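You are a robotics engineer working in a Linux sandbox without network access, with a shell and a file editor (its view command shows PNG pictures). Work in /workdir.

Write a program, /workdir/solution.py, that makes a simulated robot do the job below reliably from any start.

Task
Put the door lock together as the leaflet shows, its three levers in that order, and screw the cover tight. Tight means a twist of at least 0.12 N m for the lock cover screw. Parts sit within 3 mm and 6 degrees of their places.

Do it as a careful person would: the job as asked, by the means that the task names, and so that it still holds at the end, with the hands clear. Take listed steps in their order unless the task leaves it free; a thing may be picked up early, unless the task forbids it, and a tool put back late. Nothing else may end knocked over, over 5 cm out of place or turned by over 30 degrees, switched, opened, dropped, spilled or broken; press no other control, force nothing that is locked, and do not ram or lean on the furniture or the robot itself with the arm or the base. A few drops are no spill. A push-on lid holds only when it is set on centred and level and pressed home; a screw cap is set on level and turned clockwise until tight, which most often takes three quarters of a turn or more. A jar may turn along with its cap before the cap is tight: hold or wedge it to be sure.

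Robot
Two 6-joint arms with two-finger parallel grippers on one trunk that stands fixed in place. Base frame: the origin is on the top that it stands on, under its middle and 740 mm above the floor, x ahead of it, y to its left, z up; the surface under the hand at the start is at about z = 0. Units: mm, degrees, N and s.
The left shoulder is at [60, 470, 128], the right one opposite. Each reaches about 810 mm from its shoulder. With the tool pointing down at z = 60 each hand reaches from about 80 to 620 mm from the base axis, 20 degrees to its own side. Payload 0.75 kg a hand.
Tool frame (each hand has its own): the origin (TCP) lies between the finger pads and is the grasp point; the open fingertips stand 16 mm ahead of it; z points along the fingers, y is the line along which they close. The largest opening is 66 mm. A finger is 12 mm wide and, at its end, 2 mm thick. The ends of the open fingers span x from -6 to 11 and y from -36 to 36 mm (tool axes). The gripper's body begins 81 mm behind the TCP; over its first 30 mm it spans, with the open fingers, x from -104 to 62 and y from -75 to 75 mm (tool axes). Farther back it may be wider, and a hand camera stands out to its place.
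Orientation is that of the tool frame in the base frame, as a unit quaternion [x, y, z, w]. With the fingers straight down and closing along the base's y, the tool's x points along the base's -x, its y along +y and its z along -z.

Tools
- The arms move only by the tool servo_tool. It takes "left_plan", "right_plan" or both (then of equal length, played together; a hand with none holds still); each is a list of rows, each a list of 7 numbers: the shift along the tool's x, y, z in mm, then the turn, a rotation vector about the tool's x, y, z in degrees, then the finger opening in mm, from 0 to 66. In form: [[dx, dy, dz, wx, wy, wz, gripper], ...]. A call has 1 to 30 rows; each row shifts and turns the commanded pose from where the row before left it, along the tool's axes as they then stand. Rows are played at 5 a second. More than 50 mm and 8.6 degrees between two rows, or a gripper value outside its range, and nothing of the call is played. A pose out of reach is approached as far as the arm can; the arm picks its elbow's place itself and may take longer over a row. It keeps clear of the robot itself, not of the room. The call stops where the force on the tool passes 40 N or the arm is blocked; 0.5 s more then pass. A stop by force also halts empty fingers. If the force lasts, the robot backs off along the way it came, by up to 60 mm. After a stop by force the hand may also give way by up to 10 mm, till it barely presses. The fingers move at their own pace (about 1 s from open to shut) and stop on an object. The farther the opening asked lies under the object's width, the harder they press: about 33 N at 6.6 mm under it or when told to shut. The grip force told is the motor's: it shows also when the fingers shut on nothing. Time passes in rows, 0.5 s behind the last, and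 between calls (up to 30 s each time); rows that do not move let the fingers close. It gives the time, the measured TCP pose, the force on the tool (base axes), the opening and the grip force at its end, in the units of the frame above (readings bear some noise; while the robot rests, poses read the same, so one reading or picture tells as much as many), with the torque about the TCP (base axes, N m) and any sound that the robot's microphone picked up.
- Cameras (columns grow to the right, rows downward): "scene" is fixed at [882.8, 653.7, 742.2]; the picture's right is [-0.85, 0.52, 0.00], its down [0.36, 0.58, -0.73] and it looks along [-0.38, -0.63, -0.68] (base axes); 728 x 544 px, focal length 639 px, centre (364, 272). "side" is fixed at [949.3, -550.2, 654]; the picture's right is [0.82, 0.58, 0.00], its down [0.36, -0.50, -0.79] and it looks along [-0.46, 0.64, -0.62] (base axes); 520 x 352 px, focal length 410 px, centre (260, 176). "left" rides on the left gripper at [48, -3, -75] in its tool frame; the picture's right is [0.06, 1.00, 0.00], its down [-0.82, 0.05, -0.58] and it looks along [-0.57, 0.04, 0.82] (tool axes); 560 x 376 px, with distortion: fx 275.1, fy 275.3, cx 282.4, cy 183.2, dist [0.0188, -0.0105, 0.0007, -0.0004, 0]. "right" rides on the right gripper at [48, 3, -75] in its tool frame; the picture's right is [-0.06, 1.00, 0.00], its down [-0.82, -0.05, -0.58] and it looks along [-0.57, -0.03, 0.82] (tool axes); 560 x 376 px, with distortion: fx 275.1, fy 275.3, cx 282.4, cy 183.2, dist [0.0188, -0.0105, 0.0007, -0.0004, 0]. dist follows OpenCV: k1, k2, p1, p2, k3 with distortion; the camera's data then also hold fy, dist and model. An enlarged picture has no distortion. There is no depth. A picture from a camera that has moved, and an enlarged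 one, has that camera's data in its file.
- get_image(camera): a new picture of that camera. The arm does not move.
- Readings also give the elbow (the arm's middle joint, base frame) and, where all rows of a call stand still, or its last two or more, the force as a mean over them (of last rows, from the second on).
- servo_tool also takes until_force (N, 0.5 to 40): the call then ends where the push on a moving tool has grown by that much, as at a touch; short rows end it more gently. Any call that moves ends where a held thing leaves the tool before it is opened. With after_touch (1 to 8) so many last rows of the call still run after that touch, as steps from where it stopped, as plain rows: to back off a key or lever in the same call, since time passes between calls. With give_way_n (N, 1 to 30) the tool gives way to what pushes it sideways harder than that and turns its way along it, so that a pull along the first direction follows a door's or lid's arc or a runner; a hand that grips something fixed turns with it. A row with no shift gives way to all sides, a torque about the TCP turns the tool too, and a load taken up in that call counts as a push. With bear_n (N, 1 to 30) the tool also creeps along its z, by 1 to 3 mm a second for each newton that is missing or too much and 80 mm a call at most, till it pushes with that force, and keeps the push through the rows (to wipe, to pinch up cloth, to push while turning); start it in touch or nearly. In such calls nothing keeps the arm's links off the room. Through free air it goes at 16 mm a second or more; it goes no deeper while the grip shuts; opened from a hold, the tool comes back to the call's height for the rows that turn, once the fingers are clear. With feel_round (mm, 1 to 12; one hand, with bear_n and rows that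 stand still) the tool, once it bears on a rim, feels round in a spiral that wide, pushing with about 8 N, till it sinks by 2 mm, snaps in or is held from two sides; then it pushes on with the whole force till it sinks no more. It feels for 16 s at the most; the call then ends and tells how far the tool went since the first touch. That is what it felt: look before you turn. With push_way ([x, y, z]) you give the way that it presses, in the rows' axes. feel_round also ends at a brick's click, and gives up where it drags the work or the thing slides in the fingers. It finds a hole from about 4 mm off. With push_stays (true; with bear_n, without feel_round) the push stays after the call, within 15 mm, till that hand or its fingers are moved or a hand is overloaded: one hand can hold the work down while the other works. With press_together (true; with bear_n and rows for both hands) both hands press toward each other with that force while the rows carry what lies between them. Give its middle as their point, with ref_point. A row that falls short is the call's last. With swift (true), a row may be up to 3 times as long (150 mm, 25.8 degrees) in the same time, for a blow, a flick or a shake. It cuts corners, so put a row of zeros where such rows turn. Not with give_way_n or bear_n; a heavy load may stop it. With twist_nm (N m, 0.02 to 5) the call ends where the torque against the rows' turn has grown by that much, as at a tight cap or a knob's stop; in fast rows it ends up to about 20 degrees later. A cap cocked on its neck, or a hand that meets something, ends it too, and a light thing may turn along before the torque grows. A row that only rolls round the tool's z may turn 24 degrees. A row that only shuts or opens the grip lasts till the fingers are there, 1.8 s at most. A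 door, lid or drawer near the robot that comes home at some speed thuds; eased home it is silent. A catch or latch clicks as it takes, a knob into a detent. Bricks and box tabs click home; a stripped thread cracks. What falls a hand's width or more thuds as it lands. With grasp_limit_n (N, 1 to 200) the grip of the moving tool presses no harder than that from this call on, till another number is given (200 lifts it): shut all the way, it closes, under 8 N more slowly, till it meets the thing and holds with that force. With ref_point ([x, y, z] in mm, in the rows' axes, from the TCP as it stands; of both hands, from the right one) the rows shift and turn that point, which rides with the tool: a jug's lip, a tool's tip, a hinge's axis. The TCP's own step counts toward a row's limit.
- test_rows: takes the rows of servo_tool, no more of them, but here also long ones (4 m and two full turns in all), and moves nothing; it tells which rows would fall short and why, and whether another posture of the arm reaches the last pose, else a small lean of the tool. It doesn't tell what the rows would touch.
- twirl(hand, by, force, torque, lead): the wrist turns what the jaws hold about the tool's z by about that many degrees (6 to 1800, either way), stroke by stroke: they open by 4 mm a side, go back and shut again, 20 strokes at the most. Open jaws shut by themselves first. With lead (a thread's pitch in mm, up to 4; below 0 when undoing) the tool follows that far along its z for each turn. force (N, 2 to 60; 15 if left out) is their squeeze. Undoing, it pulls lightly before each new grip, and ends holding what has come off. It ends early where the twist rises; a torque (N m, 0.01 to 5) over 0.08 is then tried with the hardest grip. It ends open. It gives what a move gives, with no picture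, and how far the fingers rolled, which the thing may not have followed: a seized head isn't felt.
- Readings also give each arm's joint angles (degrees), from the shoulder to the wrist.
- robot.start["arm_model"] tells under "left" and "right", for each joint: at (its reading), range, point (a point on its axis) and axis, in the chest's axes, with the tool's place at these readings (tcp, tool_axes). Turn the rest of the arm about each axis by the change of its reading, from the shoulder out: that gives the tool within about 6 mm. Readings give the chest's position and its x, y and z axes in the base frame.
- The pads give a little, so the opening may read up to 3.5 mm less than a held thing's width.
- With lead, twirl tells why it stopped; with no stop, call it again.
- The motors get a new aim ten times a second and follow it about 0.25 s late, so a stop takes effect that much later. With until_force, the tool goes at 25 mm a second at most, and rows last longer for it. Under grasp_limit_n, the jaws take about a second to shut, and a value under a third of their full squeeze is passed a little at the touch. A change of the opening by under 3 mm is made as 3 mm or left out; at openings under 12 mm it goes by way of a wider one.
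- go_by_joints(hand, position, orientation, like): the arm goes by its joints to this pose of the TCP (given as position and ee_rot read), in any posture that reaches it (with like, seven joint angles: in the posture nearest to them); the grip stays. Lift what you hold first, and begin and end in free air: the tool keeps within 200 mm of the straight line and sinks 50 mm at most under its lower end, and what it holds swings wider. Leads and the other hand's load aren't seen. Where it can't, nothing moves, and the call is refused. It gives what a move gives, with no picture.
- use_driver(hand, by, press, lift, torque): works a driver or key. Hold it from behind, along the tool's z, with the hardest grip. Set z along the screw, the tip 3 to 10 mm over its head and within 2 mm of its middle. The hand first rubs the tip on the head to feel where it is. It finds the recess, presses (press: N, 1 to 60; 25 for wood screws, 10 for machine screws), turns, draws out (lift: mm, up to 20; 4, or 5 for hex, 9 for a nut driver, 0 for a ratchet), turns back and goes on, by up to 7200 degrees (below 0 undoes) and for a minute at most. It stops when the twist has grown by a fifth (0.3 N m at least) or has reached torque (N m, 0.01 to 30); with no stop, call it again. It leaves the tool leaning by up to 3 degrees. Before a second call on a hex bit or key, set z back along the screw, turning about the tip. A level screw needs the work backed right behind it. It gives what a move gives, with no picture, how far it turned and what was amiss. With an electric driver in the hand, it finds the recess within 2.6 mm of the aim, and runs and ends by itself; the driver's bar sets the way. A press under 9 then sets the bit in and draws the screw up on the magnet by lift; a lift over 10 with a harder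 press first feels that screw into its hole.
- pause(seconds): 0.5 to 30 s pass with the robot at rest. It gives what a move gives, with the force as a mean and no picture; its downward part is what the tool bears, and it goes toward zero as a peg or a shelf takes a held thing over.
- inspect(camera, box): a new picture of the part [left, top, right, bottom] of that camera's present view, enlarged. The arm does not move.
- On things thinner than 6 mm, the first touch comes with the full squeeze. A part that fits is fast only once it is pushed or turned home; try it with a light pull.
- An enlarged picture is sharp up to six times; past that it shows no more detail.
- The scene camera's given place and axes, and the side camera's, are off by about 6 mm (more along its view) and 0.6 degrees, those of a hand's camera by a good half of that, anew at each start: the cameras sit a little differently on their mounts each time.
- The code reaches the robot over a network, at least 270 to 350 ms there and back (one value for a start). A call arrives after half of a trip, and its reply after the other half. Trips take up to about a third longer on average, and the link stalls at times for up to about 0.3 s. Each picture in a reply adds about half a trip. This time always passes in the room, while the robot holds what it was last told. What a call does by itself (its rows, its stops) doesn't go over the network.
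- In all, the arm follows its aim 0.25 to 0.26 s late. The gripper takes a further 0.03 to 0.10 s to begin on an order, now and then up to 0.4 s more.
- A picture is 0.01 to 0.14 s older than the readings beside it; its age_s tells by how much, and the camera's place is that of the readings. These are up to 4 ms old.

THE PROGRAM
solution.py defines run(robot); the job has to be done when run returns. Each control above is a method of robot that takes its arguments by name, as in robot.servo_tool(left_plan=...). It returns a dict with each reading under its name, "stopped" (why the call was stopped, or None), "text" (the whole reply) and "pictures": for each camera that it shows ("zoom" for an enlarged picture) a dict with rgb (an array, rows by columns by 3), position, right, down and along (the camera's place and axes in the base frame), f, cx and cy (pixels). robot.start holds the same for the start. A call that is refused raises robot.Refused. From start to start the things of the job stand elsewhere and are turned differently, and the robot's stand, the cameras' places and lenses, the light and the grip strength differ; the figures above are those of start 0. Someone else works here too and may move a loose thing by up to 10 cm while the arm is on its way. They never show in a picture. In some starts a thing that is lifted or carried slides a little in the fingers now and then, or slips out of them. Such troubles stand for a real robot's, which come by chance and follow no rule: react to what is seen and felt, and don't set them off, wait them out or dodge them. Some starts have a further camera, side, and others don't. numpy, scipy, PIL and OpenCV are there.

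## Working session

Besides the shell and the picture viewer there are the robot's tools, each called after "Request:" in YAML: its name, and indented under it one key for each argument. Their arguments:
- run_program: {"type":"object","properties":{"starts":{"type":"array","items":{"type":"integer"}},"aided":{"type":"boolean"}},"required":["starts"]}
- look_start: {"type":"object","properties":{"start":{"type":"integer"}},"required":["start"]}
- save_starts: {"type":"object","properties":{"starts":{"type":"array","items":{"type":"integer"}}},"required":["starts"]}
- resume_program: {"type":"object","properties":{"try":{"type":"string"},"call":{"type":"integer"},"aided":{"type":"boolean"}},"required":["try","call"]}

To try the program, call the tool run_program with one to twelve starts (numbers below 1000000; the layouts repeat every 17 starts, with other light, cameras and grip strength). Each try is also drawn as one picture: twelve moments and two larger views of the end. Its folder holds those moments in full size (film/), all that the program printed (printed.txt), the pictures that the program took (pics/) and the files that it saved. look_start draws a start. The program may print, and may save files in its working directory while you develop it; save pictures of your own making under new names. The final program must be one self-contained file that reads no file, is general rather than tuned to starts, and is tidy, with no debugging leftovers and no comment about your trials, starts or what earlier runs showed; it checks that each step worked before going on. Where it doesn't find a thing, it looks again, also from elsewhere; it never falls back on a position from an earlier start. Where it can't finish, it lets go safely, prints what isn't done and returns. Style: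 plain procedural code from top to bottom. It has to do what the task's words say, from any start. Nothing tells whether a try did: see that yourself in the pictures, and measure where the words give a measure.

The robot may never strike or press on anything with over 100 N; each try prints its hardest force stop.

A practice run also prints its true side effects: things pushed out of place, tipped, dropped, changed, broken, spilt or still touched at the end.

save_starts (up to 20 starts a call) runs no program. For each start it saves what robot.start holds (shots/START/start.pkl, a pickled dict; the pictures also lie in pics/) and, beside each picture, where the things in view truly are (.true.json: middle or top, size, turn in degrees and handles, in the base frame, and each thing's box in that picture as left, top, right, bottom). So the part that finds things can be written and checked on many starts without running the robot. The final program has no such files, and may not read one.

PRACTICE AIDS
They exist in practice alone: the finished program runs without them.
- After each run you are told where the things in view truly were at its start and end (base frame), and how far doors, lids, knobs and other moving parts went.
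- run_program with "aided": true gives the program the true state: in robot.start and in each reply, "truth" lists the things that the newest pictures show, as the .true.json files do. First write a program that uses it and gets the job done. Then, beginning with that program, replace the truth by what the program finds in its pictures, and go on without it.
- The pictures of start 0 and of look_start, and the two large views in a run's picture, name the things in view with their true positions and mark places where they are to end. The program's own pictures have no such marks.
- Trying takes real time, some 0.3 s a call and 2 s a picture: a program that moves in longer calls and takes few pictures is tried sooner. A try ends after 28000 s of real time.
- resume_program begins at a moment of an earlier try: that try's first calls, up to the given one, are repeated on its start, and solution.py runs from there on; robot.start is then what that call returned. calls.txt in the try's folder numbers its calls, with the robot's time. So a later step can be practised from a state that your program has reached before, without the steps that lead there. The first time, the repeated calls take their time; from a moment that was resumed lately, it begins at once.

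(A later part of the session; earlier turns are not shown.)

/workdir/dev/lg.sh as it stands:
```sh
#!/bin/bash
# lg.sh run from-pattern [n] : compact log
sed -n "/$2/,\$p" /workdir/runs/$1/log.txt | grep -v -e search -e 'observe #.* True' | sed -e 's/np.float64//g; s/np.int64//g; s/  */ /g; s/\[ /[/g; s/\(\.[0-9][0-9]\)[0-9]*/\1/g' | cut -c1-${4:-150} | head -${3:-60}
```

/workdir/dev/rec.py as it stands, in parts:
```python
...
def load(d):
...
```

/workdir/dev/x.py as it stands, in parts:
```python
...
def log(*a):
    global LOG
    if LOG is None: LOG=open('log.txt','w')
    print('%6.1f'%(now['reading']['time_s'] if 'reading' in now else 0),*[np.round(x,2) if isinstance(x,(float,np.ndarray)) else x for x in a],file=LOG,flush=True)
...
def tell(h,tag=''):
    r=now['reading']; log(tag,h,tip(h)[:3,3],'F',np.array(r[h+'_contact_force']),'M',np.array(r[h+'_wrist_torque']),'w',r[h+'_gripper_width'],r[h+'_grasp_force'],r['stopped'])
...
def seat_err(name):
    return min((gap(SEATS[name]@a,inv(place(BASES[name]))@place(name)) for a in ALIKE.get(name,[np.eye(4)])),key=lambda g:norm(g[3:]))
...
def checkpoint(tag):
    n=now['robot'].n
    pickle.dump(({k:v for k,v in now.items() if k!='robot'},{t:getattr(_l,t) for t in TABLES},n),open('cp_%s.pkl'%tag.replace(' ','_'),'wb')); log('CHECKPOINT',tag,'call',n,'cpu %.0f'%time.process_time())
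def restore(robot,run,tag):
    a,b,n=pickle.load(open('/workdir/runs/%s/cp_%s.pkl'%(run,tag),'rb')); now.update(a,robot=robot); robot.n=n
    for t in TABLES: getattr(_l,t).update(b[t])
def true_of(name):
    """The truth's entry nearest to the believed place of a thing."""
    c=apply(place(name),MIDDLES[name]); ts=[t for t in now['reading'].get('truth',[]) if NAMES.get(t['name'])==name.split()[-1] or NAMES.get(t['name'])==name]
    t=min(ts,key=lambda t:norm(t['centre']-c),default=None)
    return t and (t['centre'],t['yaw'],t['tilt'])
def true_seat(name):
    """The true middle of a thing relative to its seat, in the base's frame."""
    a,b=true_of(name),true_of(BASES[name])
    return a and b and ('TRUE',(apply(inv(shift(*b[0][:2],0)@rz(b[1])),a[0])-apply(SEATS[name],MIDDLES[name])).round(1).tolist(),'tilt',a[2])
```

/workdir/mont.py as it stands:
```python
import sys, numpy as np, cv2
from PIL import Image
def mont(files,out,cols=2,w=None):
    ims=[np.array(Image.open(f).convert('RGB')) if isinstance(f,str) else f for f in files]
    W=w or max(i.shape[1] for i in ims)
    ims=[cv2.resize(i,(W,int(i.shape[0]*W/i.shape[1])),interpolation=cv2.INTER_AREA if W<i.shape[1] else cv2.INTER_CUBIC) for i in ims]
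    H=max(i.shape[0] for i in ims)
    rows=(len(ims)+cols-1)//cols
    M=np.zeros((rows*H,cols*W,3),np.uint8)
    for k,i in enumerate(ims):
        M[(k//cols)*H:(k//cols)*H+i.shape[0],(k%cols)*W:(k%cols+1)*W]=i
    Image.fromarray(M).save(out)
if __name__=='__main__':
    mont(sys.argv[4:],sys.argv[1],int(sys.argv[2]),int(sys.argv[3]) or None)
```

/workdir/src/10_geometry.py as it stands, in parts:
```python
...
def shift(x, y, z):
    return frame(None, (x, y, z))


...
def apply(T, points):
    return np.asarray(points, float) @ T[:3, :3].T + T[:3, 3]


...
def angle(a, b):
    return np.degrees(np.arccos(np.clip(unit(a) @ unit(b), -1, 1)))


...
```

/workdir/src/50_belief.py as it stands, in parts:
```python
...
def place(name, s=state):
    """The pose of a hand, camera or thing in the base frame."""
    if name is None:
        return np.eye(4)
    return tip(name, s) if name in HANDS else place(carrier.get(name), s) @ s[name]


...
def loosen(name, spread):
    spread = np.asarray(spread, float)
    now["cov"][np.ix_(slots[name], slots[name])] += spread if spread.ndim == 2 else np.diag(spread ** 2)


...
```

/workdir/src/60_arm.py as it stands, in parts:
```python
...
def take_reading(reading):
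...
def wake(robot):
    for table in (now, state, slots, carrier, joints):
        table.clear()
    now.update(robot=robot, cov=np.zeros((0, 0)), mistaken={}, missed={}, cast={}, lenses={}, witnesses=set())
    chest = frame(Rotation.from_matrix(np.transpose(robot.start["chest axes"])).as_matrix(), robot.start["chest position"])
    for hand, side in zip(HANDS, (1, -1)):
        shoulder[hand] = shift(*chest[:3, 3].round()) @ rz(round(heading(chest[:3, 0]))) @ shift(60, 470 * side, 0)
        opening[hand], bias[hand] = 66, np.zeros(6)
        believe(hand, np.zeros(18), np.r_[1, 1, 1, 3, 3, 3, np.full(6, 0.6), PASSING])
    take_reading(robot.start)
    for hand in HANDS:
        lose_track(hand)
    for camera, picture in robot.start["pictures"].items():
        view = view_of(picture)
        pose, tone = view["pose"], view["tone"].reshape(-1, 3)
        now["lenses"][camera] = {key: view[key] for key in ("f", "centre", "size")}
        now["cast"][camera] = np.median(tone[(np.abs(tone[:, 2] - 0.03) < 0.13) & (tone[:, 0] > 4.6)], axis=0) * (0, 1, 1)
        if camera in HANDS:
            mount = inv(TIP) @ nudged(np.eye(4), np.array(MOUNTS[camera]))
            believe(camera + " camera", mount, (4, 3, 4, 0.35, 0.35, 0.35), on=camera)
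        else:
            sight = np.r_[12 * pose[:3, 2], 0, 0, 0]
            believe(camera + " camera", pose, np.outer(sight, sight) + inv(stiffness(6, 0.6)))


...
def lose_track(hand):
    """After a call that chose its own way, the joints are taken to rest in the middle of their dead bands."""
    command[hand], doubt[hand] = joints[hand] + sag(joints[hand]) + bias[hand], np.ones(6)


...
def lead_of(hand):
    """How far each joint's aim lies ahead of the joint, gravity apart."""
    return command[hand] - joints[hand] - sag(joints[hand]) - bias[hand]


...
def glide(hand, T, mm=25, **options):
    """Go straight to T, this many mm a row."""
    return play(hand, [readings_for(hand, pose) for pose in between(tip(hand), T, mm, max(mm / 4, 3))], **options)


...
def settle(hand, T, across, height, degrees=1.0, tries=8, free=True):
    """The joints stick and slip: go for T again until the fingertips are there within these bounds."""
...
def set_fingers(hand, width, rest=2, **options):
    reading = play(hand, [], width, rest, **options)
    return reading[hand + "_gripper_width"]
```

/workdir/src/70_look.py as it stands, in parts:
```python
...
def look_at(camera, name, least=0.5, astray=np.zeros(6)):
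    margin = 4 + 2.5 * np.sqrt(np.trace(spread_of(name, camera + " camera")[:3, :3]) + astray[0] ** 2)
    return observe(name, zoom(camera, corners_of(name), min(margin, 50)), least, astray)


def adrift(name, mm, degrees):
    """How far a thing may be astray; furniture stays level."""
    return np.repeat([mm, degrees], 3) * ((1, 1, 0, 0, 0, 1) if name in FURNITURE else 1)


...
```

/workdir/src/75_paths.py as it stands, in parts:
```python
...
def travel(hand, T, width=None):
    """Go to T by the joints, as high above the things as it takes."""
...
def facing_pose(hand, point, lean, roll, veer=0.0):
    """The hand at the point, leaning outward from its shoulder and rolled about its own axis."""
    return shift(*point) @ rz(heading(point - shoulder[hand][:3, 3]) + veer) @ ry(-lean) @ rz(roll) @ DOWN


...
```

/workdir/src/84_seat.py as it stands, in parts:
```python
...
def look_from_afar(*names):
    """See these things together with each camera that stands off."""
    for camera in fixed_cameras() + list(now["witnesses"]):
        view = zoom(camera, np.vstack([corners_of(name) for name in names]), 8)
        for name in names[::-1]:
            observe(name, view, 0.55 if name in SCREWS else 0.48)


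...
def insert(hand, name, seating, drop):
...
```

```bash
cd /workdir && dev/lg.sh 020_start0 . 130 420 | grep -v -e 'saw case' -e 'saw cover'
```

```text
 704.0 saw driver left step [-0.75 -0.13 -0.19 -0.2 0.46 0.2 ] surprise 4 support 0.70
 704.0 saw first screw left step [0.8 0.92 -0.03 3. -0.97 -0.21] surprise 6 support 0.34
 704.0 saw first screw scene step [0.37 -0.09 -0.13 0.13 0.48 -0.07] surprise 2 support 0.73
 704.0 saw driver scene step [-1.32 0.2 0.74 0.27 1.19 0.06] surprise 18 support 0.68
 704.0 saw first screw side step [0.18 0.13 0.1 0.05 0.26 0.05] surprise 1 support 0.71
 704.0 saw driver side step [-0.5 0.24 -0.54 0.07 0.12 -0.04] surprise 1 support 0.75
 704.0 saw first screw right step [0.08 0.02 0.39 0.06 -0.09 0.06] surprise 1 support 0.62
 704.0 saw driver right step [0.08 0.24 -0.25 0.15 0.17 0.02] surprise 1 support 0.77
 715.8 settle True calls 6 [0.42 0.18 0.95 0.09 -0.23 -0.15]
 715.8 saw driver left step [0.4 -0.35 -0.77 -0.29 -0.35 0.05] surprise 1 support 0.64
 715.8 saw first screw left step [0.12 0.54 0.2 1.86 0.63 1.86] surprise 2 support 0.41
 715.8 saw first screw scene step [0.23 -0.11 0.01 -0.09 0.37 -0.05] surprise 1 support 0.73
 715.8 saw driver scene step [-0.99 0.02 -0.28 0.36 0.94 -0.06] surprise 12 support 0.67
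 715.8 saw first screw side step [0.11 0.08 0.04 0.07 0.11 0. ] surprise 0 support 0.74
 715.8 saw driver side step [-0.48 0.28 -0.5 0.16 0.1 -0.14] surprise 1 support 0.74
 715.8 saw first screw right step [0.1 -0.04 0.17 0.09 -0.09 0.04] surprise 0 support 0.65
 715.8 saw driver right step [0.19 0.25 -0.41 0.22 0.2 0. ] surprise 2 support 0.70
 728.0 settle True calls 7 [-0.57 0.38 1.2 0.34 0.15 -0.03]
 779.2 the bit has left its recess {'stopped': 'the bit has left its recess', 'time_s': 779.2, 'turned': 433.0}
 779.2 : [[1.0, 0.0, 0.0], [0.0, 1.0, 0.0], [0.0, 0.0, 1.0]]
turned: 433.0
stopped: the bit has left its recess
 779.2 left [412.2 83.95 107.18] F [-3.6 4.9 -1.3] M [0.06 -0.02 -0.06] w 30.4 33.4 the bit has left its recess
 779.2 saw first screw scene step [0.17 -0.15 0.07 -0.05 0.38 -0.04] surprise 1 support 0.70
 779.2 observe #27 driver scene False share 0.21 len 1249
 779.2 saw first screw side step [0.16 0.1 0.03 0.11 0.14 0.03] surprise 0 support 0.72
 779.2 observe #30 driver side False share 0.26 len 639
 779.2 observe #32 first screw right False share 0.29 len 142
 779.2 observe #33 driver right False share 0.33 len 573
 779.2 first screw [-0.4 0.17 -0.02 -0.54 -0.13 0.56] ('TRUE', [0.0, 1.0, 0.0], 'tilt', 0) in hand [0. 0.01 -1. -2.27 -0.44 62.19] ([413.0, 76.0, 94.0], -110.0, 81)
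 784.9 observe #34 driver left False share 0.31 len 1306
 784.9 saw driver left step [-8.52 6.45 0.38 4.26 5.35 3.56] surprise 562 support 0.42
 784.9 observe #37 first screw left False share 0.10 len 312
 784.9 saw first screw scene step [0.23 -0.04 -0.06 0.08 0.15 0.01] surprise 1 support 0.77
 784.9 observe #40 driver scene False share 0.23 len 828
 784.9 saw first screw side step [0.08 0.06 0.01 0.08 0.14 0.02] surprise 0 support 0.71
 784.9 observe #43 driver side False share 0.38 len 609
 784.9 saw first screw right step [-0. 0.06 0.14 0.07 -0.07 0.02] surprise 0 support 0.64
 784.9 observe #46 driver right False share 0.21 len 535
 797.0 settle True calls 6 [-0.35 0.17 0.6 -0.17 -0.04 -0.01]
 797.0 saw driver left step [-1.59 1.59 0.5 1.47 1.35 0.09] surprise 14 support 0.38
 797.0 observe #49 first screw left False share 0.30 len 692
 797.0 saw first screw scene step [0.2 -0.05 -0.04 0.02 0.08 0. ] surprise 1 support 0.77
 797.0 observe #52 driver scene False share 0.22 len 877
 797.0 saw first screw side step [0.04 0.03 0.04 0.08 0.1 0.04] surprise 0 support 0.75
 797.0 observe #55 driver side False share 0.37 len 651
 797.0 saw first screw right step [-0. 0.05 0.1 0.07 -0.07 0.01] surprise 0 support 0.66
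 797.0 observe #58 driver right False share 0.20 len 569
 803.2 settle True calls 2 [0.06 -0.33 0.63 -0.09 -0.15 -0.18]
 815.9 the bit has left its recess {'stopped': 'the bit has left its recess', 'time_s': 815.9, 'turned': 19.0}
 815.9 : [[1.0, 0.0, 0.0], [0.0, 1.0, 0.0], [0.0, 0.0, 1.0]]
turned: 19.0
stopped: the bit has left its recess
 815.9 left [410.63 60.51 102.19] F [2.8 -2.7 2.2] M [0.12 0.11 -0.01] w 30.4 33.0 the bit has left its recess
 815.9 saw first screw scene step [0.19 -0.1 0. -0.07 0.13 -0.02] surprise 1 support 0.43
 815.9 observe #61 driver scene False share 0.20 len 600
 815.9 saw first screw side step [0.15 0.05 0.02 0.06 0.12 0.14] surprise 0 support 0.79
 815.9 observe #64 driver side False share 0.25 len 756
 815.9 saw first screw right step [0.02 -0.02 0.02 0.05 -0.1 -0.01] surprise 0 support 0.72
 815.9 observe #67 driver right False share 0.21 len 718
 815.9 first screw [-0.46 0.18 -0.05 -0.49 -0.17 0.55] ('TRUE', [0.0, 1.0, 0.0], 'tilt', 0) in hand [-0.13 0.03 -0.99 9.52 -2.4 61.72] ([407.0, 71.0, 90.0], 110.0, 85)
 820.2 observe #68 driver left False share 0.35 len 1320
 820.2 observe #69 driver left False share 0.35 len 1063
 820.2 TROUBLE the driver is not in the fingers as it should be
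 822.8 put_plan driver cost inf False
 822.8 PUT DOWN driver [414.27 503.99 0.09 135.44 8.46]
 828.7 settle True calls 0 [0.17 0.43 0.17 0.28 -0.37 -0.05]
```

```bash
cd /workdir/runs/020_start0 && ls film && python ../../mont.py /tmp/m.jpg 3 560 v013.jpg v015.jpg v018.jpg v021.jpg v024.jpg v027.jpg v030.jpg v033.jpg v034.jpg; cat > /tmp/a.py <<'E'
import sys; sys.path.insert(0,'/workdir/dev')
import rec
L=rec.load('/workdir/runs/020_start0')
for i,(n,k,r,t) in enumerate(L):
    if n=='use_driver':
        for j in (i-1,i):
            r=L[j][2]; print(j,L[j][0],r['left_position'],r['left_ee_rot'],r['left_joint angles'],r['left_gripper_width'],[(x['name'][-6:],x['centre'],x['yaw'],x['tilt'],x['foot_top_z'],x.get('handles')) for x in r['truth'] if 'screw' in x['name']])
E
python /tmp/a.py
```

```text
00_249s.png
01_301s.png
02_338s.png
03_356s.png
04_414s.png
05_464s.png
06_515s.png
07_572s.png
08_638s.png
09_672s.png
10_779s.png
11_840s.png
27 servo_tool [410.5, 75.1, 136.9] [0.385, 0.923, -0.016, 0.015] [48.1, 34.8, 0.0, 56.0, 0.9, 87.0, 2.7] 30.4 [(' screw', [410.0, 80.0, 48.0], 99.0, 0, [41.0, 55.0], None), (' screw', [324.0, 95.0, 48.0], 166.0, 0, [41.0, 55.0], None), ('driver', [408.0, 78.0, 106.0], -144.0, 83, [57.0, 156.0], [[411.0, 81.0, 132.0]])]
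28 use_driver [411.2, 76.6, 122.1] [-0.351, 0.921, 0.041, 0.163] [55.4, 36.0, 0.0, 58.7, -19.3, 85.6, 98.6] 30.4 [(' screw', [410.0, 80.0, 48.0], 128.0, 0, [41.0, 55.0], None), (' screw', [324.0, 95.0, 48.0], 166.0, 0, [41.0, 55.0], None), ('driver', [413.0, 76.0, 94.0], -110.0, 81, [42.0, 146.0], [[414.0, 82.0, 119.0]])]
53 servo_tool [419.5, 67.9, 136.6] [0.384, 0.923, -0.013, 0.011] [47.9, 38.6, 0.0, 49.4, 0.8, 90.3, 2.7] 30.4 [(' screw', [410.0, 80.0, 48.0], 128.0, 0, [41.0, 55.0], None), (' screw', [324.0, 95.0, 48.0], 166.0, 0, [41.0, 55.0], None), ('driver', [408.0, 80.0, 110.0], 146.0, 78, [58.0, 163.0], [[420.0, 73.0, 132.0]])]
54 use_driver [409.8, 59.5, 120.4] [0.577, 0.785, -0.098, 0.202] [47.2, 21.8, 0.0, 84.6, 8.5, 48.8, -29.6] 30.4 [(' screw', [410.0, 80.0, 48.0], 128.0, 0, [41.0, 55.0], None), (' screw', [324.0, 95.0, 48.0], 166.0, 0, [41.0, 55.0], None), ('driver', [407.0, 71.0, 90.0], 110.0, 85, [38.0, 142.0], [[412.0, 60.0, 114.0]])]
```

View /tmp/m.jpg

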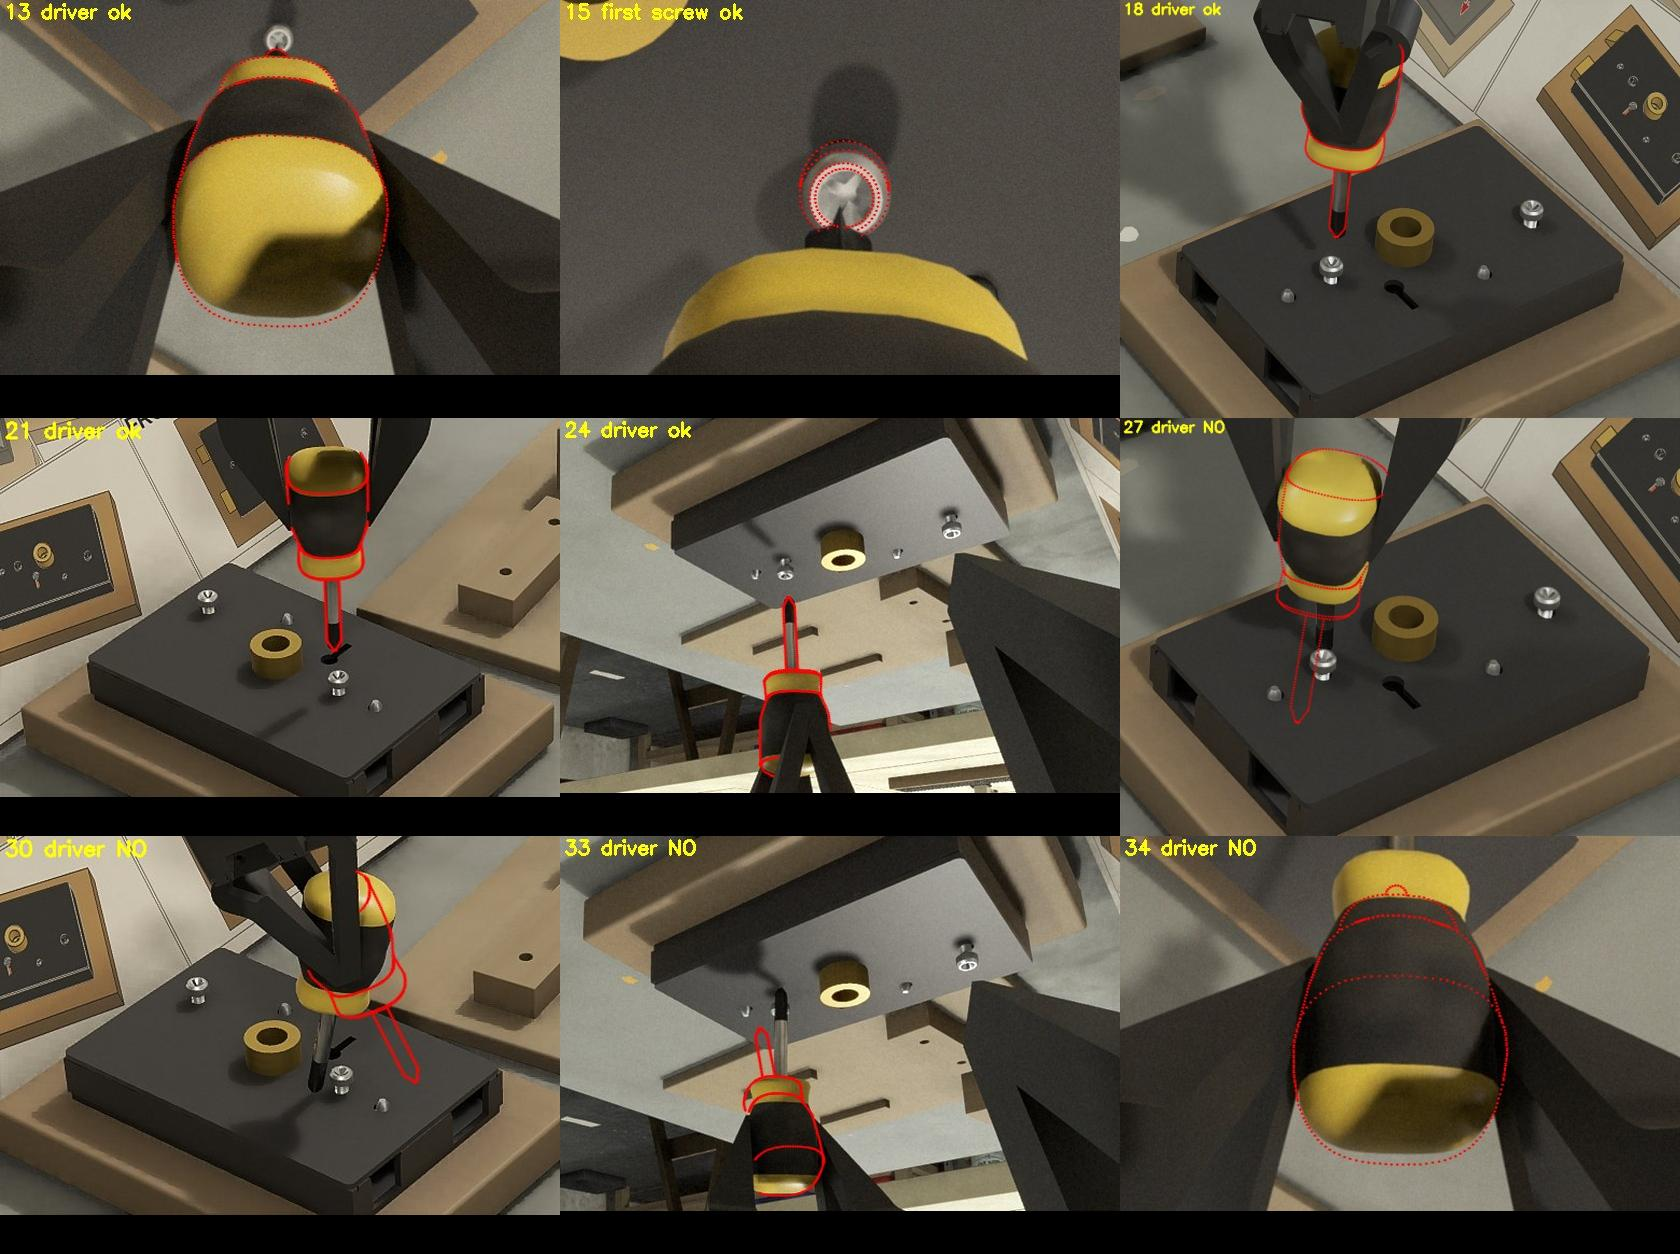

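```bash
cd /workdir && sed -n '502,505p' runs/020_start0/calls.txt; cat > solution.py <<'E'
import numpy as np
from scipy.spatial.transform import Rotation
def run(robot):
    def show(tag,r):
        z=robot.inspect(camera='side',box=[175,125,262,184]); T={x['name']:x for x in z['truth'] if x['centre'][2]>30 and x['centre'][0]>370}
        d,s=T['short screwdriver'],T['lock cover screw']
        print(tag,r['time_s'],r.get('turned'),r['stopped'],'tcp',r['left_position'],'z',Rotation.from_quat(r['left_ee_rot']).as_matrix()[:,2].round(2),'q6',r['left_joint angles'][-1],'F',r['left_contact_force'],'M',r['left_wrist_torque'],'| drv',d['centre'],np.subtract(d['handles'][0],d['centre']),d['tilt'],'| screw',s['centre'],s['yaw'])
    show('start',robot.start)
    for by in (10,60,120,240):
        r=robot.use_driver(hand='left',by=by,press=10,lift=4,torque=0.2); show(by,r)
E
```

```text
502 726.8 s servo_tool
503 728.0 s servo_tool
504 779.2 s use_driver
505 779.5 s inspect
```

Request:
resume_program:
  try: "020_start0"
  call: 503
  aided: true

```text
start 0: the program ran to its end; ended at 819 s after 9 calls; force stops 0; side effects: lock driver is still touched; picture: runs/021_start0/film.png
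truly, at the start (base frame, mm): rim lock case middle [482.0, 22.0, 25.0], turned -151.0 degrees; latch bolt middle [326.0, -237.0, 14.0], turned 140.0 degrees; latch spring middle [382.0, -165.0, 14.0], turned 77.0 degrees; spindle follower middle [405.0, -319.0, 17.0], turned -101.0 degrees; dead bolt middle [430.0, -220.0, 25.0], turned 90.0 degrees; brass lock lever middle [530.0, -272.0, 19.0], turned 90.0 degrees; blued lock lever middle [485.0, -272.0, 19.0], turned 90.0 degrees; copper lock lever middle [575.0, -272.0, 19.0], turned 90.0 degrees; lock cover middle [500.0, 390.0, 19.0], turned -101.0 degrees; lock cover screw middle [483.0, 269.0, 13.0], turned 119.0 degrees; lock cover screw middle [458.0, 172.0, 4.0], turned 117.0 degrees; lock leaflet middle [179.0, 97.0, 133.0], turned 91.0 degrees; short screwdriver middle [380.0, 346.0, 57.0], turned -78.0 degrees; lock cover board middle [461.0, 299.0, 23.0], turned 97.0 degrees; lock parts board middle [470.0, -220.0, 9.0], turned 90.0 degrees
truly, at the end (base frame, mm): rim lock case middle [377.0, 85.0, 25.0], turned -178.0 degrees; latch bolt middle [326.0, -237.0, 14.0], turned 140.0 degrees; latch spring middle [382.0, -165.0, 14.0], turned 77.0 degrees; spindle follower middle [405.0, -319.0, 17.0], turned -101.0 degrees; dead bolt middle [430.0, -220.0, 25.0], turned 90.0 degrees; brass lock lever middle [530.0, -272.0, 19.0], turned 90.0 degrees; blued lock lever middle [485.0, -272.0, 19.0], turned 90.0 degrees; copper lock lever middle [575.0, -272.0, 19.0], turned 90.0 degrees; lock cover middle [376.0, 86.0, 51.0], turned -179.0 degrees; lock cover screw middle [409.0, 84.0, 48.0], turned 104.0 degrees; lock cover screw middle [323.0, 96.0, 48.0], turned 169.0 degrees; short screwdriver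 middle [386.0, 67.0, 70.0], turned -80.0 degrees; lock leaflet middle [171.0, 89.0, 133.0], turned 92.0 degrees; lock cover board middle [462.0, 298.0, 23.0], turned 97.0 degrees; lock parts board middle [470.0, -220.0, 9.0], turned 90.0 degrees
start 728.0 None None tcp [410.4, 75.0, 136.9] z [ 0.02 -0.04 -1.  ] q6 2.7 F [6.0, -6.5, 0.4] M [0.01, 0.05, -0.01] | drv [408.0, 78.0, 106.0] [ 3.  3. 26.] 83 | screw [410.0, 80.0, 48.0] 99.0
10 752.0 9.0 None tcp [410.2, 80.2, 133.3] z [ 0.06 -0.39 -0.92] q6 -44.0 F [2.2, -1.1, 2.5] M [-0.11, 0.02, -0.04] | drv [407.0, 81.0, 100.0] [ 3.  1. 26.] 83 | screw [410.0, 80.0, 48.0] 97.0
60 783.0 0.0 the bit has slid off the head tcp [394.3, 99.2, 111.8] z [-0.34  0.   -0.94] q6 143.4 F [6.6, -6.8, 0.3] M [-0.02, -0.05, 0.06] | drv [393.0, 89.0, 87.0] [ 1. 15. 22.] 96 | screw [409.0, 84.0, 48.0] 104.0
120 805.9 0.0 the bit has slid off the head tcp [378.2, 89.3, 101.6] z [ 0.02  0.28 -0.96] q6 148.1 F [-3.7, 5.2, -2.7] M [-0.04, -0.01, 0.07] | drv [385.0, 74.0, 87.0] [-5. 22. 13.] 77 | screw [409.0, 84.0, 48.0] 104.0
240 818.4 0.0 the arm was blocked; the commanded pose is now the measured one tcp [381.8, 81.1, 82.1] z [ 0.01  0.55 -0.84] q6 143.1 F [4.6, -6.6, -1.0] M [0.04, 0.04, 0.0] | drv [386.0, 67.0, 70.0] [-5. 22. 13.] 78 | screw [409.0, 84.0, 48.0] 104.0
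```

```bash
cd /workdir && cat > solution.py <<'E'
import sys; sys.path.insert(0,'/workdir/dev')
from x import *
def run(robot):
    robot=rec.Rec(robot); restore(robot,'019_start0','second_screw'); h='left'; s='first screw'
    def goal(up): 
        p=apply(place(s),(0,0,11)); p[2]=max(p[2],47.3)
        return facing_pose(h,p+up*UP,0,0)@shift(3.5,0,0)
    try:
        travel(h,goal(25),18)
        for k in range(4):
            look_at(h,'cover',.42,adrift('cover',1,1)); look_at(h,s,.45,adrift(s,2,3)); look_from_afar(s,'cover')
            log('BEFORE',seat_err(s),true_seat(s),true_of(s))
            glide(h,goal(4),6,width=18); settle(h,goal(0),.7,.7,1,12)
            r=take_reading(robot.twirl(hand=h,by=720,force=15,torque=0.2,lead=0.8)); lose_track(h); opening[h]=r[h+'_gripper_width']
            log(r['text'].split('chest axes')[1][45:].replace('\n',' | ')); tell(h); log('AFTER',gap(tip(h),goal(0)),angle(tip(h)[:3,2],-UP),true_seat(s),true_of(s),true_of('case'))
            glide(h,shift(0,0,15)@tip(h),6,width=20); loosen(s,(0.1,0.1,2,.1,.1,.1))
    except Trouble as e:
        log('TROUBLE',e)
E
```

```text
(no output)
```

Request:
resume_program:
  try: "019_start0"
  call: 462
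  aided: true

```text
start 0: the program ran to its end; ended at 986 s after 56 calls; force stops 0; side effects: none; picture: runs/022_start0/film.png
truly, at the start (base frame, mm): rim lock case middle [482.0, 22.0, 25.0], turned -151.0 degrees; latch bolt middle [326.0, -237.0, 14.0], turned 140.0 degrees; latch spring middle [382.0, -165.0, 14.0], turned 77.0 degrees; spindle follower middle [405.0, -319.0, 17.0], turned -101.0 degrees; dead bolt middle [430.0, -220.0, 25.0], turned 90.0 degrees; brass lock lever middle [530.0, -272.0, 19.0], turned 90.0 degrees; blued lock lever middle [485.0, -272.0, 19.0], turned 90.0 degrees; copper lock lever middle [575.0, -272.0, 19.0], turned 90.0 degrees; lock cover middle [500.0, 390.0, 19.0], turned -101.0 degrees; lock cover screw middle [483.0, 269.0, 13.0], turned 119.0 degrees; lock cover screw middle [458.0, 172.0, 4.0], turned 117.0 degrees; lock leaflet middle [179.0, 97.0, 133.0], turned 91.0 degrees; short screwdriver middle [380.0, 346.0, 57.0], turned -78.0 degrees; lock cover board middle [461.0, 299.0, 23.0], turned 97.0 degrees; lock parts board middle [470.0, -220.0, 9.0], turned 90.0 degrees
truly, at the end (base frame, mm): rim lock case middle [374.0, 85.0, 25.0], turned 180.0 degrees; latch bolt middle [326.0, -237.0, 14.0], turned 140.0 degrees; latch spring middle [382.0, -165.0, 14.0], turned 77.0 degrees; spindle follower middle [405.0, -319.0, 17.0], turned -101.0 degrees; dead bolt middle [430.0, -220.0, 25.0], turned 90.0 degrees; brass lock lever middle [530.0, -272.0, 19.0], turned 90.0 degrees; blued lock lever middle [485.0, -272.0, 19.0], turned 90.0 degrees; copper lock lever middle [575.0, -272.0, 19.0], turned 90.0 degrees; lock cover middle [373.0, 85.0, 51.0], turned 179.0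 degrees; lock cover screw middle [406.0, 83.0, 47.0], turned 36.0 degrees; lock cover screw middle [320.0, 97.0, 48.0], turned -177.0 degrees; lock leaflet middle [177.0, 97.0, 133.0], turned 91.0 degrees; lock cover board middle [462.0, 298.0, 23.0], turned 97.0 degrees; lock parts board middle [470.0, -220.0, 9.0], turned 90.0 degrees; short screwdriver middle [381.0, 345.0, 57.0], turned -78.0 degrees
```

```bash
cd /workdir && dev/lg.sh 022_start0 . 130 420 | grep -v -e 'saw '; cat runs/022_start0/printed.txt | tail
```

```text
 679.6 BEFORE [-0.09 0.19 -0.04 -0.43 -0.52 0.82] ('TRUE', [0.0, 1.0, 0.0], 'tilt', 0) ([410.0, 80.0, 48.0], 100.0, 0)
 689.5 settle True calls 4 [0.12 -0.29 -0.62 -0.18 0.06 -0.08]
 743.1 0, 1.0]] | fingers rolled: 150.0 | strokes: 2 | stopped: the grip shut on nothing
 743.1 left [405.73 78.35 58.67] F [-2.1 2.3 -0.5] M [-0.02 -0.04 0.02] w 0.0 25.5 the grip shut on nothing
 743.1 AFTER [-1.05 5.77 -6.76 0.66 0.17 -29.65] 0.67 ('TRUE', [0.0, -0.0, 0.0], 'tilt', 0) ([409.0, 80.0, 48.0], -42.0, 0) ([377.0, 82.0, 25.0], 180.0, 0)
 744.7 BEFORE [0.11 0.11 -0.32 -1.09 -0.21 0.67] ('TRUE', [0.0, -0.0, 0.0], 'tilt', 0) ([409.0, 80.0, 48.0], -42.0, 0)
 759.6 settle True calls 7 [-0.23 0.31 -0.09 0.12 0.08 -0.18]
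 798.3 0, 1.0]] | fingers rolled: 167.0 | strokes: 4 | stopped: it turns too hard, or the strokes slip, at about 0.13 N m
 798.3 left [409.49 81.63 49.31] F [-0.3 0.3 -0.4] M [0. 0.04 -0.08] w 54.9 0.1 it turns too hard, or the strokes slip, at about 0.13 N m
 798.3 AFTER [-5.08 2.5 2.31 0.04 1.37 122.01] 1.12 ('TRUE', [0.0, -0.0, 0.0], 'tilt', 0) ([409.0, 80.0, 48.0], 129.0, 0) ([377.0, 82.0, 25.0], 180.0, 0)
 799.9 BEFORE [0.11 0.19 -0.71 -1.2 -0.05 0.39] ('TRUE', [0.0, -0.0, 0.0], 'tilt', 0) ([409.0, 80.0, 48.0], 129.0, 0)
 820.6 settle True calls 6 [-0.54 -0.28 -0.65 -0.19 0.03 -0.09]
 902.6 0, 1.0]] | fingers rolled: 188.0 | strokes: 5 | stopped: the grip shut on nothing
 902.6 left [409.5 81.69 56.8 ] F [0.3 -0.2 0.2] M [-0.02 -0.04 0.03] w 0.0 26.0 the grip shut on nothing
 902.6 AFTER [-5.12 2.34 -5.57 0.23 0.05 34.01] 0.23 ('TRUE', [-0.0, 0.4, -1.0], 'tilt', 0) ([408.0, 80.0, 47.0], -134.0, 0) ([376.0, 83.0, 25.0], 179.0, 0)
 904.2 BEFORE [0.47 0.08 -1.11 -1.45 0.07 0.34] ('TRUE', [-0.0, 0.4, -1.0], 'tilt', 0) ([408.0, 80.0, 47.0], -134.0, 0)
 917.0 settle True calls 5 [0.07 -0.58 -0.24 -0.23 0.11 -0. ]
 984.6 0, 1.0]] | fingers rolled: 157.0 | strokes: 3 | stopped: the grip shut on nothing
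 984.6 left [404.65 77.99 53.42] F [-1. 1.2 1.1] M [0. -0.06 0.01] w 0.0 25.6 the grip shut on nothing
 984.6 AFTER [-0.73 6.16 -2.6 0.63 0.5 -24.9 ] 0.8 ('TRUE', [0.0, 0.0, -1.0], 'tilt', 0) ([406.0, 83.0, 47.0], 36.0, 0) ([374.0, 85.0, 25.0], 180.0, 0)
```

```bash
cd /workdir && cat > solution.py <<'E'
import sys; sys.path.insert(0,'/workdir/dev')
from x import *
def roll(hand,degrees,step=23,rest=1,**o):
    n=int(np.ceil(abs(degrees)/step)); w=float(opening[hand])
    r=take_reading(now['robot'].servo_tool(**{hand+'_plan':[[0,0,0,0,0,degrees/n,w]]*n+[[0,0,0,0,0,0,w]]*rest},**o))
    command[hand]=command[hand]+np.r_[0,0,0,0,0,degrees]
    if r['stopped']: lose_track(hand)
    return r
def run(robot):
    robot=rec.Rec(robot); restore(robot,'019_start0','second_screw'); h='left'; s='first screw'
    def goal(up): 
        p=apply(place(s),(0,0,11)); p[2]=47.6
        return facing_pose(h,p+up*UP,0,-150)@shift(3.5,0,0)
    def say(tag):
        r=now['reading']; log(tag,'q6 %.1f lead %.2f'%(joints[h][5],lead_of(h)[5]),'Mz',r[h+'_wrist_torque'][2],'F',r[h+'_contact_force'],'w',r[h+'_gripper_width'],'screw in hand',(inv(tip(h))@place(s))[:2,3],'z %.1f'%tip(h)[2,3],true_of(s),true_of('case'),r['stopped'] or '')
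    try:
        travel(h,goal(25),18)
        look_at(h,'cover',.42,adrift('cover',1,1)); look_at(h,s,.45,adrift(s,2,3)); look_from_afar(s,'cover')
        glide(h,goal(4),6,width=18); settle(h,goal(0),.7,.7,1,12); say('start'); checkpoint('aimed')
        for k in range(9):
            set_fingers(h,0,2); say('shut')
            if k<6: roll(h,300); say('ROLLED')
            else:
                for j in range(12):
                    r=roll(h,25,9); say('  step')
            set_fingers(h,16,2); roll(h,-300); say('back')
            if k%2: loosen(s,(.01,.01,1.5,.1,.1,.1)); look_from_afar(s,'cover'); log(seat_err(s))
    except Trouble as e:
        log('TROUBLE',e)
E
```

```text
(no output)
```

Request:
resume_program:
  try: "019_start0"
  call: 462
  aided: true

```text
start 0: the program ran to its end; ended at 746 s after 38 calls; force stops 0; side effects: none; picture: runs/023_start0/film.png
truly, at the start (base frame, mm): rim lock case middle [482.0, 22.0, 25.0], turned -151.0 degrees; latch bolt middle [326.0, -237.0, 14.0], turned 140.0 degrees; latch spring middle [382.0, -165.0, 14.0], turned 77.0 degrees; spindle follower middle [405.0, -319.0, 17.0], turned -101.0 degrees; dead bolt middle [430.0, -220.0, 25.0], turned 90.0 degrees; brass lock lever middle [530.0, -272.0, 19.0], turned 90.0 degrees; blued lock lever middle [485.0, -272.0, 19.0], turned 90.0 degrees; copper lock lever middle [575.0, -272.0, 19.0], turned 90.0 degrees; lock cover middle [500.0, 390.0, 19.0], turned -101.0 degrees; lock cover screw middle [483.0, 269.0, 13.0], turned 119.0 degrees; lock cover screw middle [458.0, 172.0, 4.0], turned 117.0 degrees; lock leaflet middle [179.0, 97.0, 133.0], turned 91.0 degrees; short screwdriver middle [380.0, 346.0, 57.0],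 turned -78.0 degrees; lock cover board middle [461.0, 299.0, 23.0], turned 97.0 degrees; lock parts board middle [470.0, -220.0, 9.0], turned 90.0 degrees
truly, at the end (base frame, mm): rim lock case middle [378.0, 85.0, 25.0], turned -179.0 degrees; latch bolt middle [326.0, -237.0, 14.0], turned 140.0 degrees; latch spring middle [382.0, -165.0, 14.0], turned 77.0 degrees; spindle follower middle [405.0, -319.0, 17.0], turned -101.0 degrees; dead bolt middle [430.0, -220.0, 25.0], turned 90.0 degrees; brass lock lever middle [530.0, -272.0, 19.0], turned 90.0 degrees; blued lock lever middle [485.0, -272.0, 19.0], turned 90.0 degrees; copper lock lever middle [575.0, -272.0, 19.0], turned 90.0 degrees; lock cover middle [377.0, 85.0, 51.0], turned -179.0 degrees; lock cover screw middle [410.0, 83.0, 46.0], turned -20.0 degrees; lock cover screw middle [324.0, 96.0, 48.0], turned -175.0 degrees; lock leaflet middle [177.0, 97.0, 133.0], turned 91.0 degrees; lock cover board middle [462.0, 298.0, 23.0], turned 97.0 degrees; lock parts board middle [470.0, -220.0, 9.0], turned 90.0 degrees; short screwdriver middle [381.0, 345.0, 57.0], turned -78.0 degrees
```

```bash
cd /workdir && dev/lg.sh 023_start0 . 130 220 | grep -v -e 'saw ' | sed 's/\.0\b//g; s/screw in hand//'; cat runs/023_start0/printed.txt | tail
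```

```text
 684.4 observe #7 cover right False share 0.46 len 2424
 684.4 observe #8 first screw right False share 0.52 len 217
 693.1 settle True calls 3 [-0.54 -0.18 0.46 -0.14 0.12 0.07]
 693.1 start q6 147 lead 0.31 Mz 0.08 F [3.6, -3.9, -0.7] w 18  [-3.82 0.32] z 47.1 ([410, 80, 48], 100, 0) ([378, 83, 25], 180, 0) 
 693.1 CHECKPOINT aimed call 473 cpu 3
 694.4 shut q6 147.3 lead 0.01 Mz 0.05 F [3.1, -4.3, 0.7] w 7.8  [-3.69 -0.19] z 47.2 ([410, 80, 48], 100, 0) ([378, 83, 25], 180, 0) 
 695.6 ROLLED q6 174.1 lead 273.21 Mz 0.17 F [2.1, -4.5, -0.1] w 7.8  [-3.55 0.3 ] z 47.5 ([410, 81, 49], 73, 0) ([378, 83, 25], 180, 0) 
 700.6 back q6 -124.3 lead 271.70 Mz -0.05 F [1.9, -2.3, -0.5] w 15.8  [-2. -0.38] z 47.9 ([410, 80, 48], 73, 0) ([378, 83, 25], 180, 0) 
 701.9 shut q6 -124.6 lead 271.93 Mz -0.05 F [2.3, -1.8, -0.9] w 7.8  [-1.71 -0.46] z 48.1 ([410, 81, 48], 73, 0) ([378, 83, 25], 180, 0) 
 705.8 ROLLED q6 174.2 lead 273.18 Mz 0.21 F [0.8, -0.9, -0.6] w 7.8  [0.03 1.23] z 47.6 ([409, 83, 48], 137, 0) ([377, 84, 25], -179, 0) 
 710.9 back q6 -124.3 lead 271.64 Mz -0.05 F [1.8, -2, -0.2] w 15.8  [-2.52 -0.18] z 48.8 ([409, 83, 48], 137, 0) ([377, 84, 25], -179, 0) 
 710.9 observe #9 cover scene False share 0.21 len 1490
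 710.9 observe #10 first screw scene False share 0.00 len 0
 710.9 observe #12 first screw side False share 0.05 len 13
 710.9 [1.75 -1.17 1.61 0.15 0.92 0.74]
 714 shut q6 -124.5 lead 271.86 Mz -0.07 F [0.7, -1.9, 0.2] w 7.8  [-3.26 1.41] z 48.9 ([410, 83, 48], 137, 0) ([378, 84, 25], -179, 0) 
 717.8 ROLLED q6 174.1 lead 273.25 Mz 0.16 F [2.1, -2, -0.1] w 7.8  [-5.34 1.87] z 48.5 ([410, 82, 47], -156, 0) ([378, 84, 25], -180, 0) 
 722.8 back q6 -124.2 lead 271.57 Mz -0.04 F [1.9, -2, -0.9] w 15.8  [-3.31 2.05] z 49.4 ([410, 82, 47], -156, 0) ([378, 84, 25], -180, 0) 
 724 shut q6 -124.3 lead 271.69 Mz -0.04 F [2.6, -3.4, 0] w 7.8  [-3.05 1.18] z 49.4 ([410, 82, 47], -156, 0) ([378, 84, 25], -180, 0) 
 727.8 ROLLED q6 174 lead 273.34 Mz 0.19 F [-1.5, 1.3, -0.3] w 7.8  [-4.57 2.07] z 48.8 ([410, 83, 46], -89, 0) ([378, 84, 25], -179, 0) 
 732.9 back q6 -124.3 lead 271.70 Mz -0.07 F [3, -2.1, -1.1] w 15.8  [-3.17 2.35] z 49.9 ([410, 83, 46], -89, 0) ([378, 84, 25], -179, 0) 
 732.9 observe #15 cover scene False share 0.39 len 1642
 732.9 observe #16 first screw scene False share 0.00 len 0
 732.9 observe #18 first screw side False share 0.00 len 0
 732.9 observe #20 first screw right False share 0.55 len 211
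 732.9 [1.69 -0.74 0.82 0.15 0.91 0.73]
 736.1 shut q6 -124.5 lead 271.83 Mz -0.02 F [0, 0.2, -0.7] w 7.4  [-2.74 1.45] z 50.1 ([410, 83, 46], -89, 0) ([378, 84, 25], -179, 0) 
 739.9 ROLLED q6 174.1 lead 273.25 Mz 0.19 F [0.4, 0.6, 0.5] w 7.4  [-4.35 2.55] z 49.3 ([410, 83, 46], -20, 0) ([378, 85, 25], -179, 0) 
 745 back q6 -124.2 lead 271.56 Mz -0.05 F [0.7, -1.6, 0] w 16.4  [-2.42 3.71] z 51.9 ([410, 83, 46], -20, 0) ([378, 85, 25], -179, 0) 
 746.3 !! send the left arm was stopped: stopped in row 1 (left hand): the held thing left the tool; the commanded pose is now the measured one
 746.3 !! play the left arm was stopped: stopped in row 1 (left hand): the held thing left the tool; the commanded pose is now the measured one
 746.3 TROUBLE the left arm was stopped: stopped in row 1 (left hand): the held thing left the tool; the commanded pose is now the measured one
```

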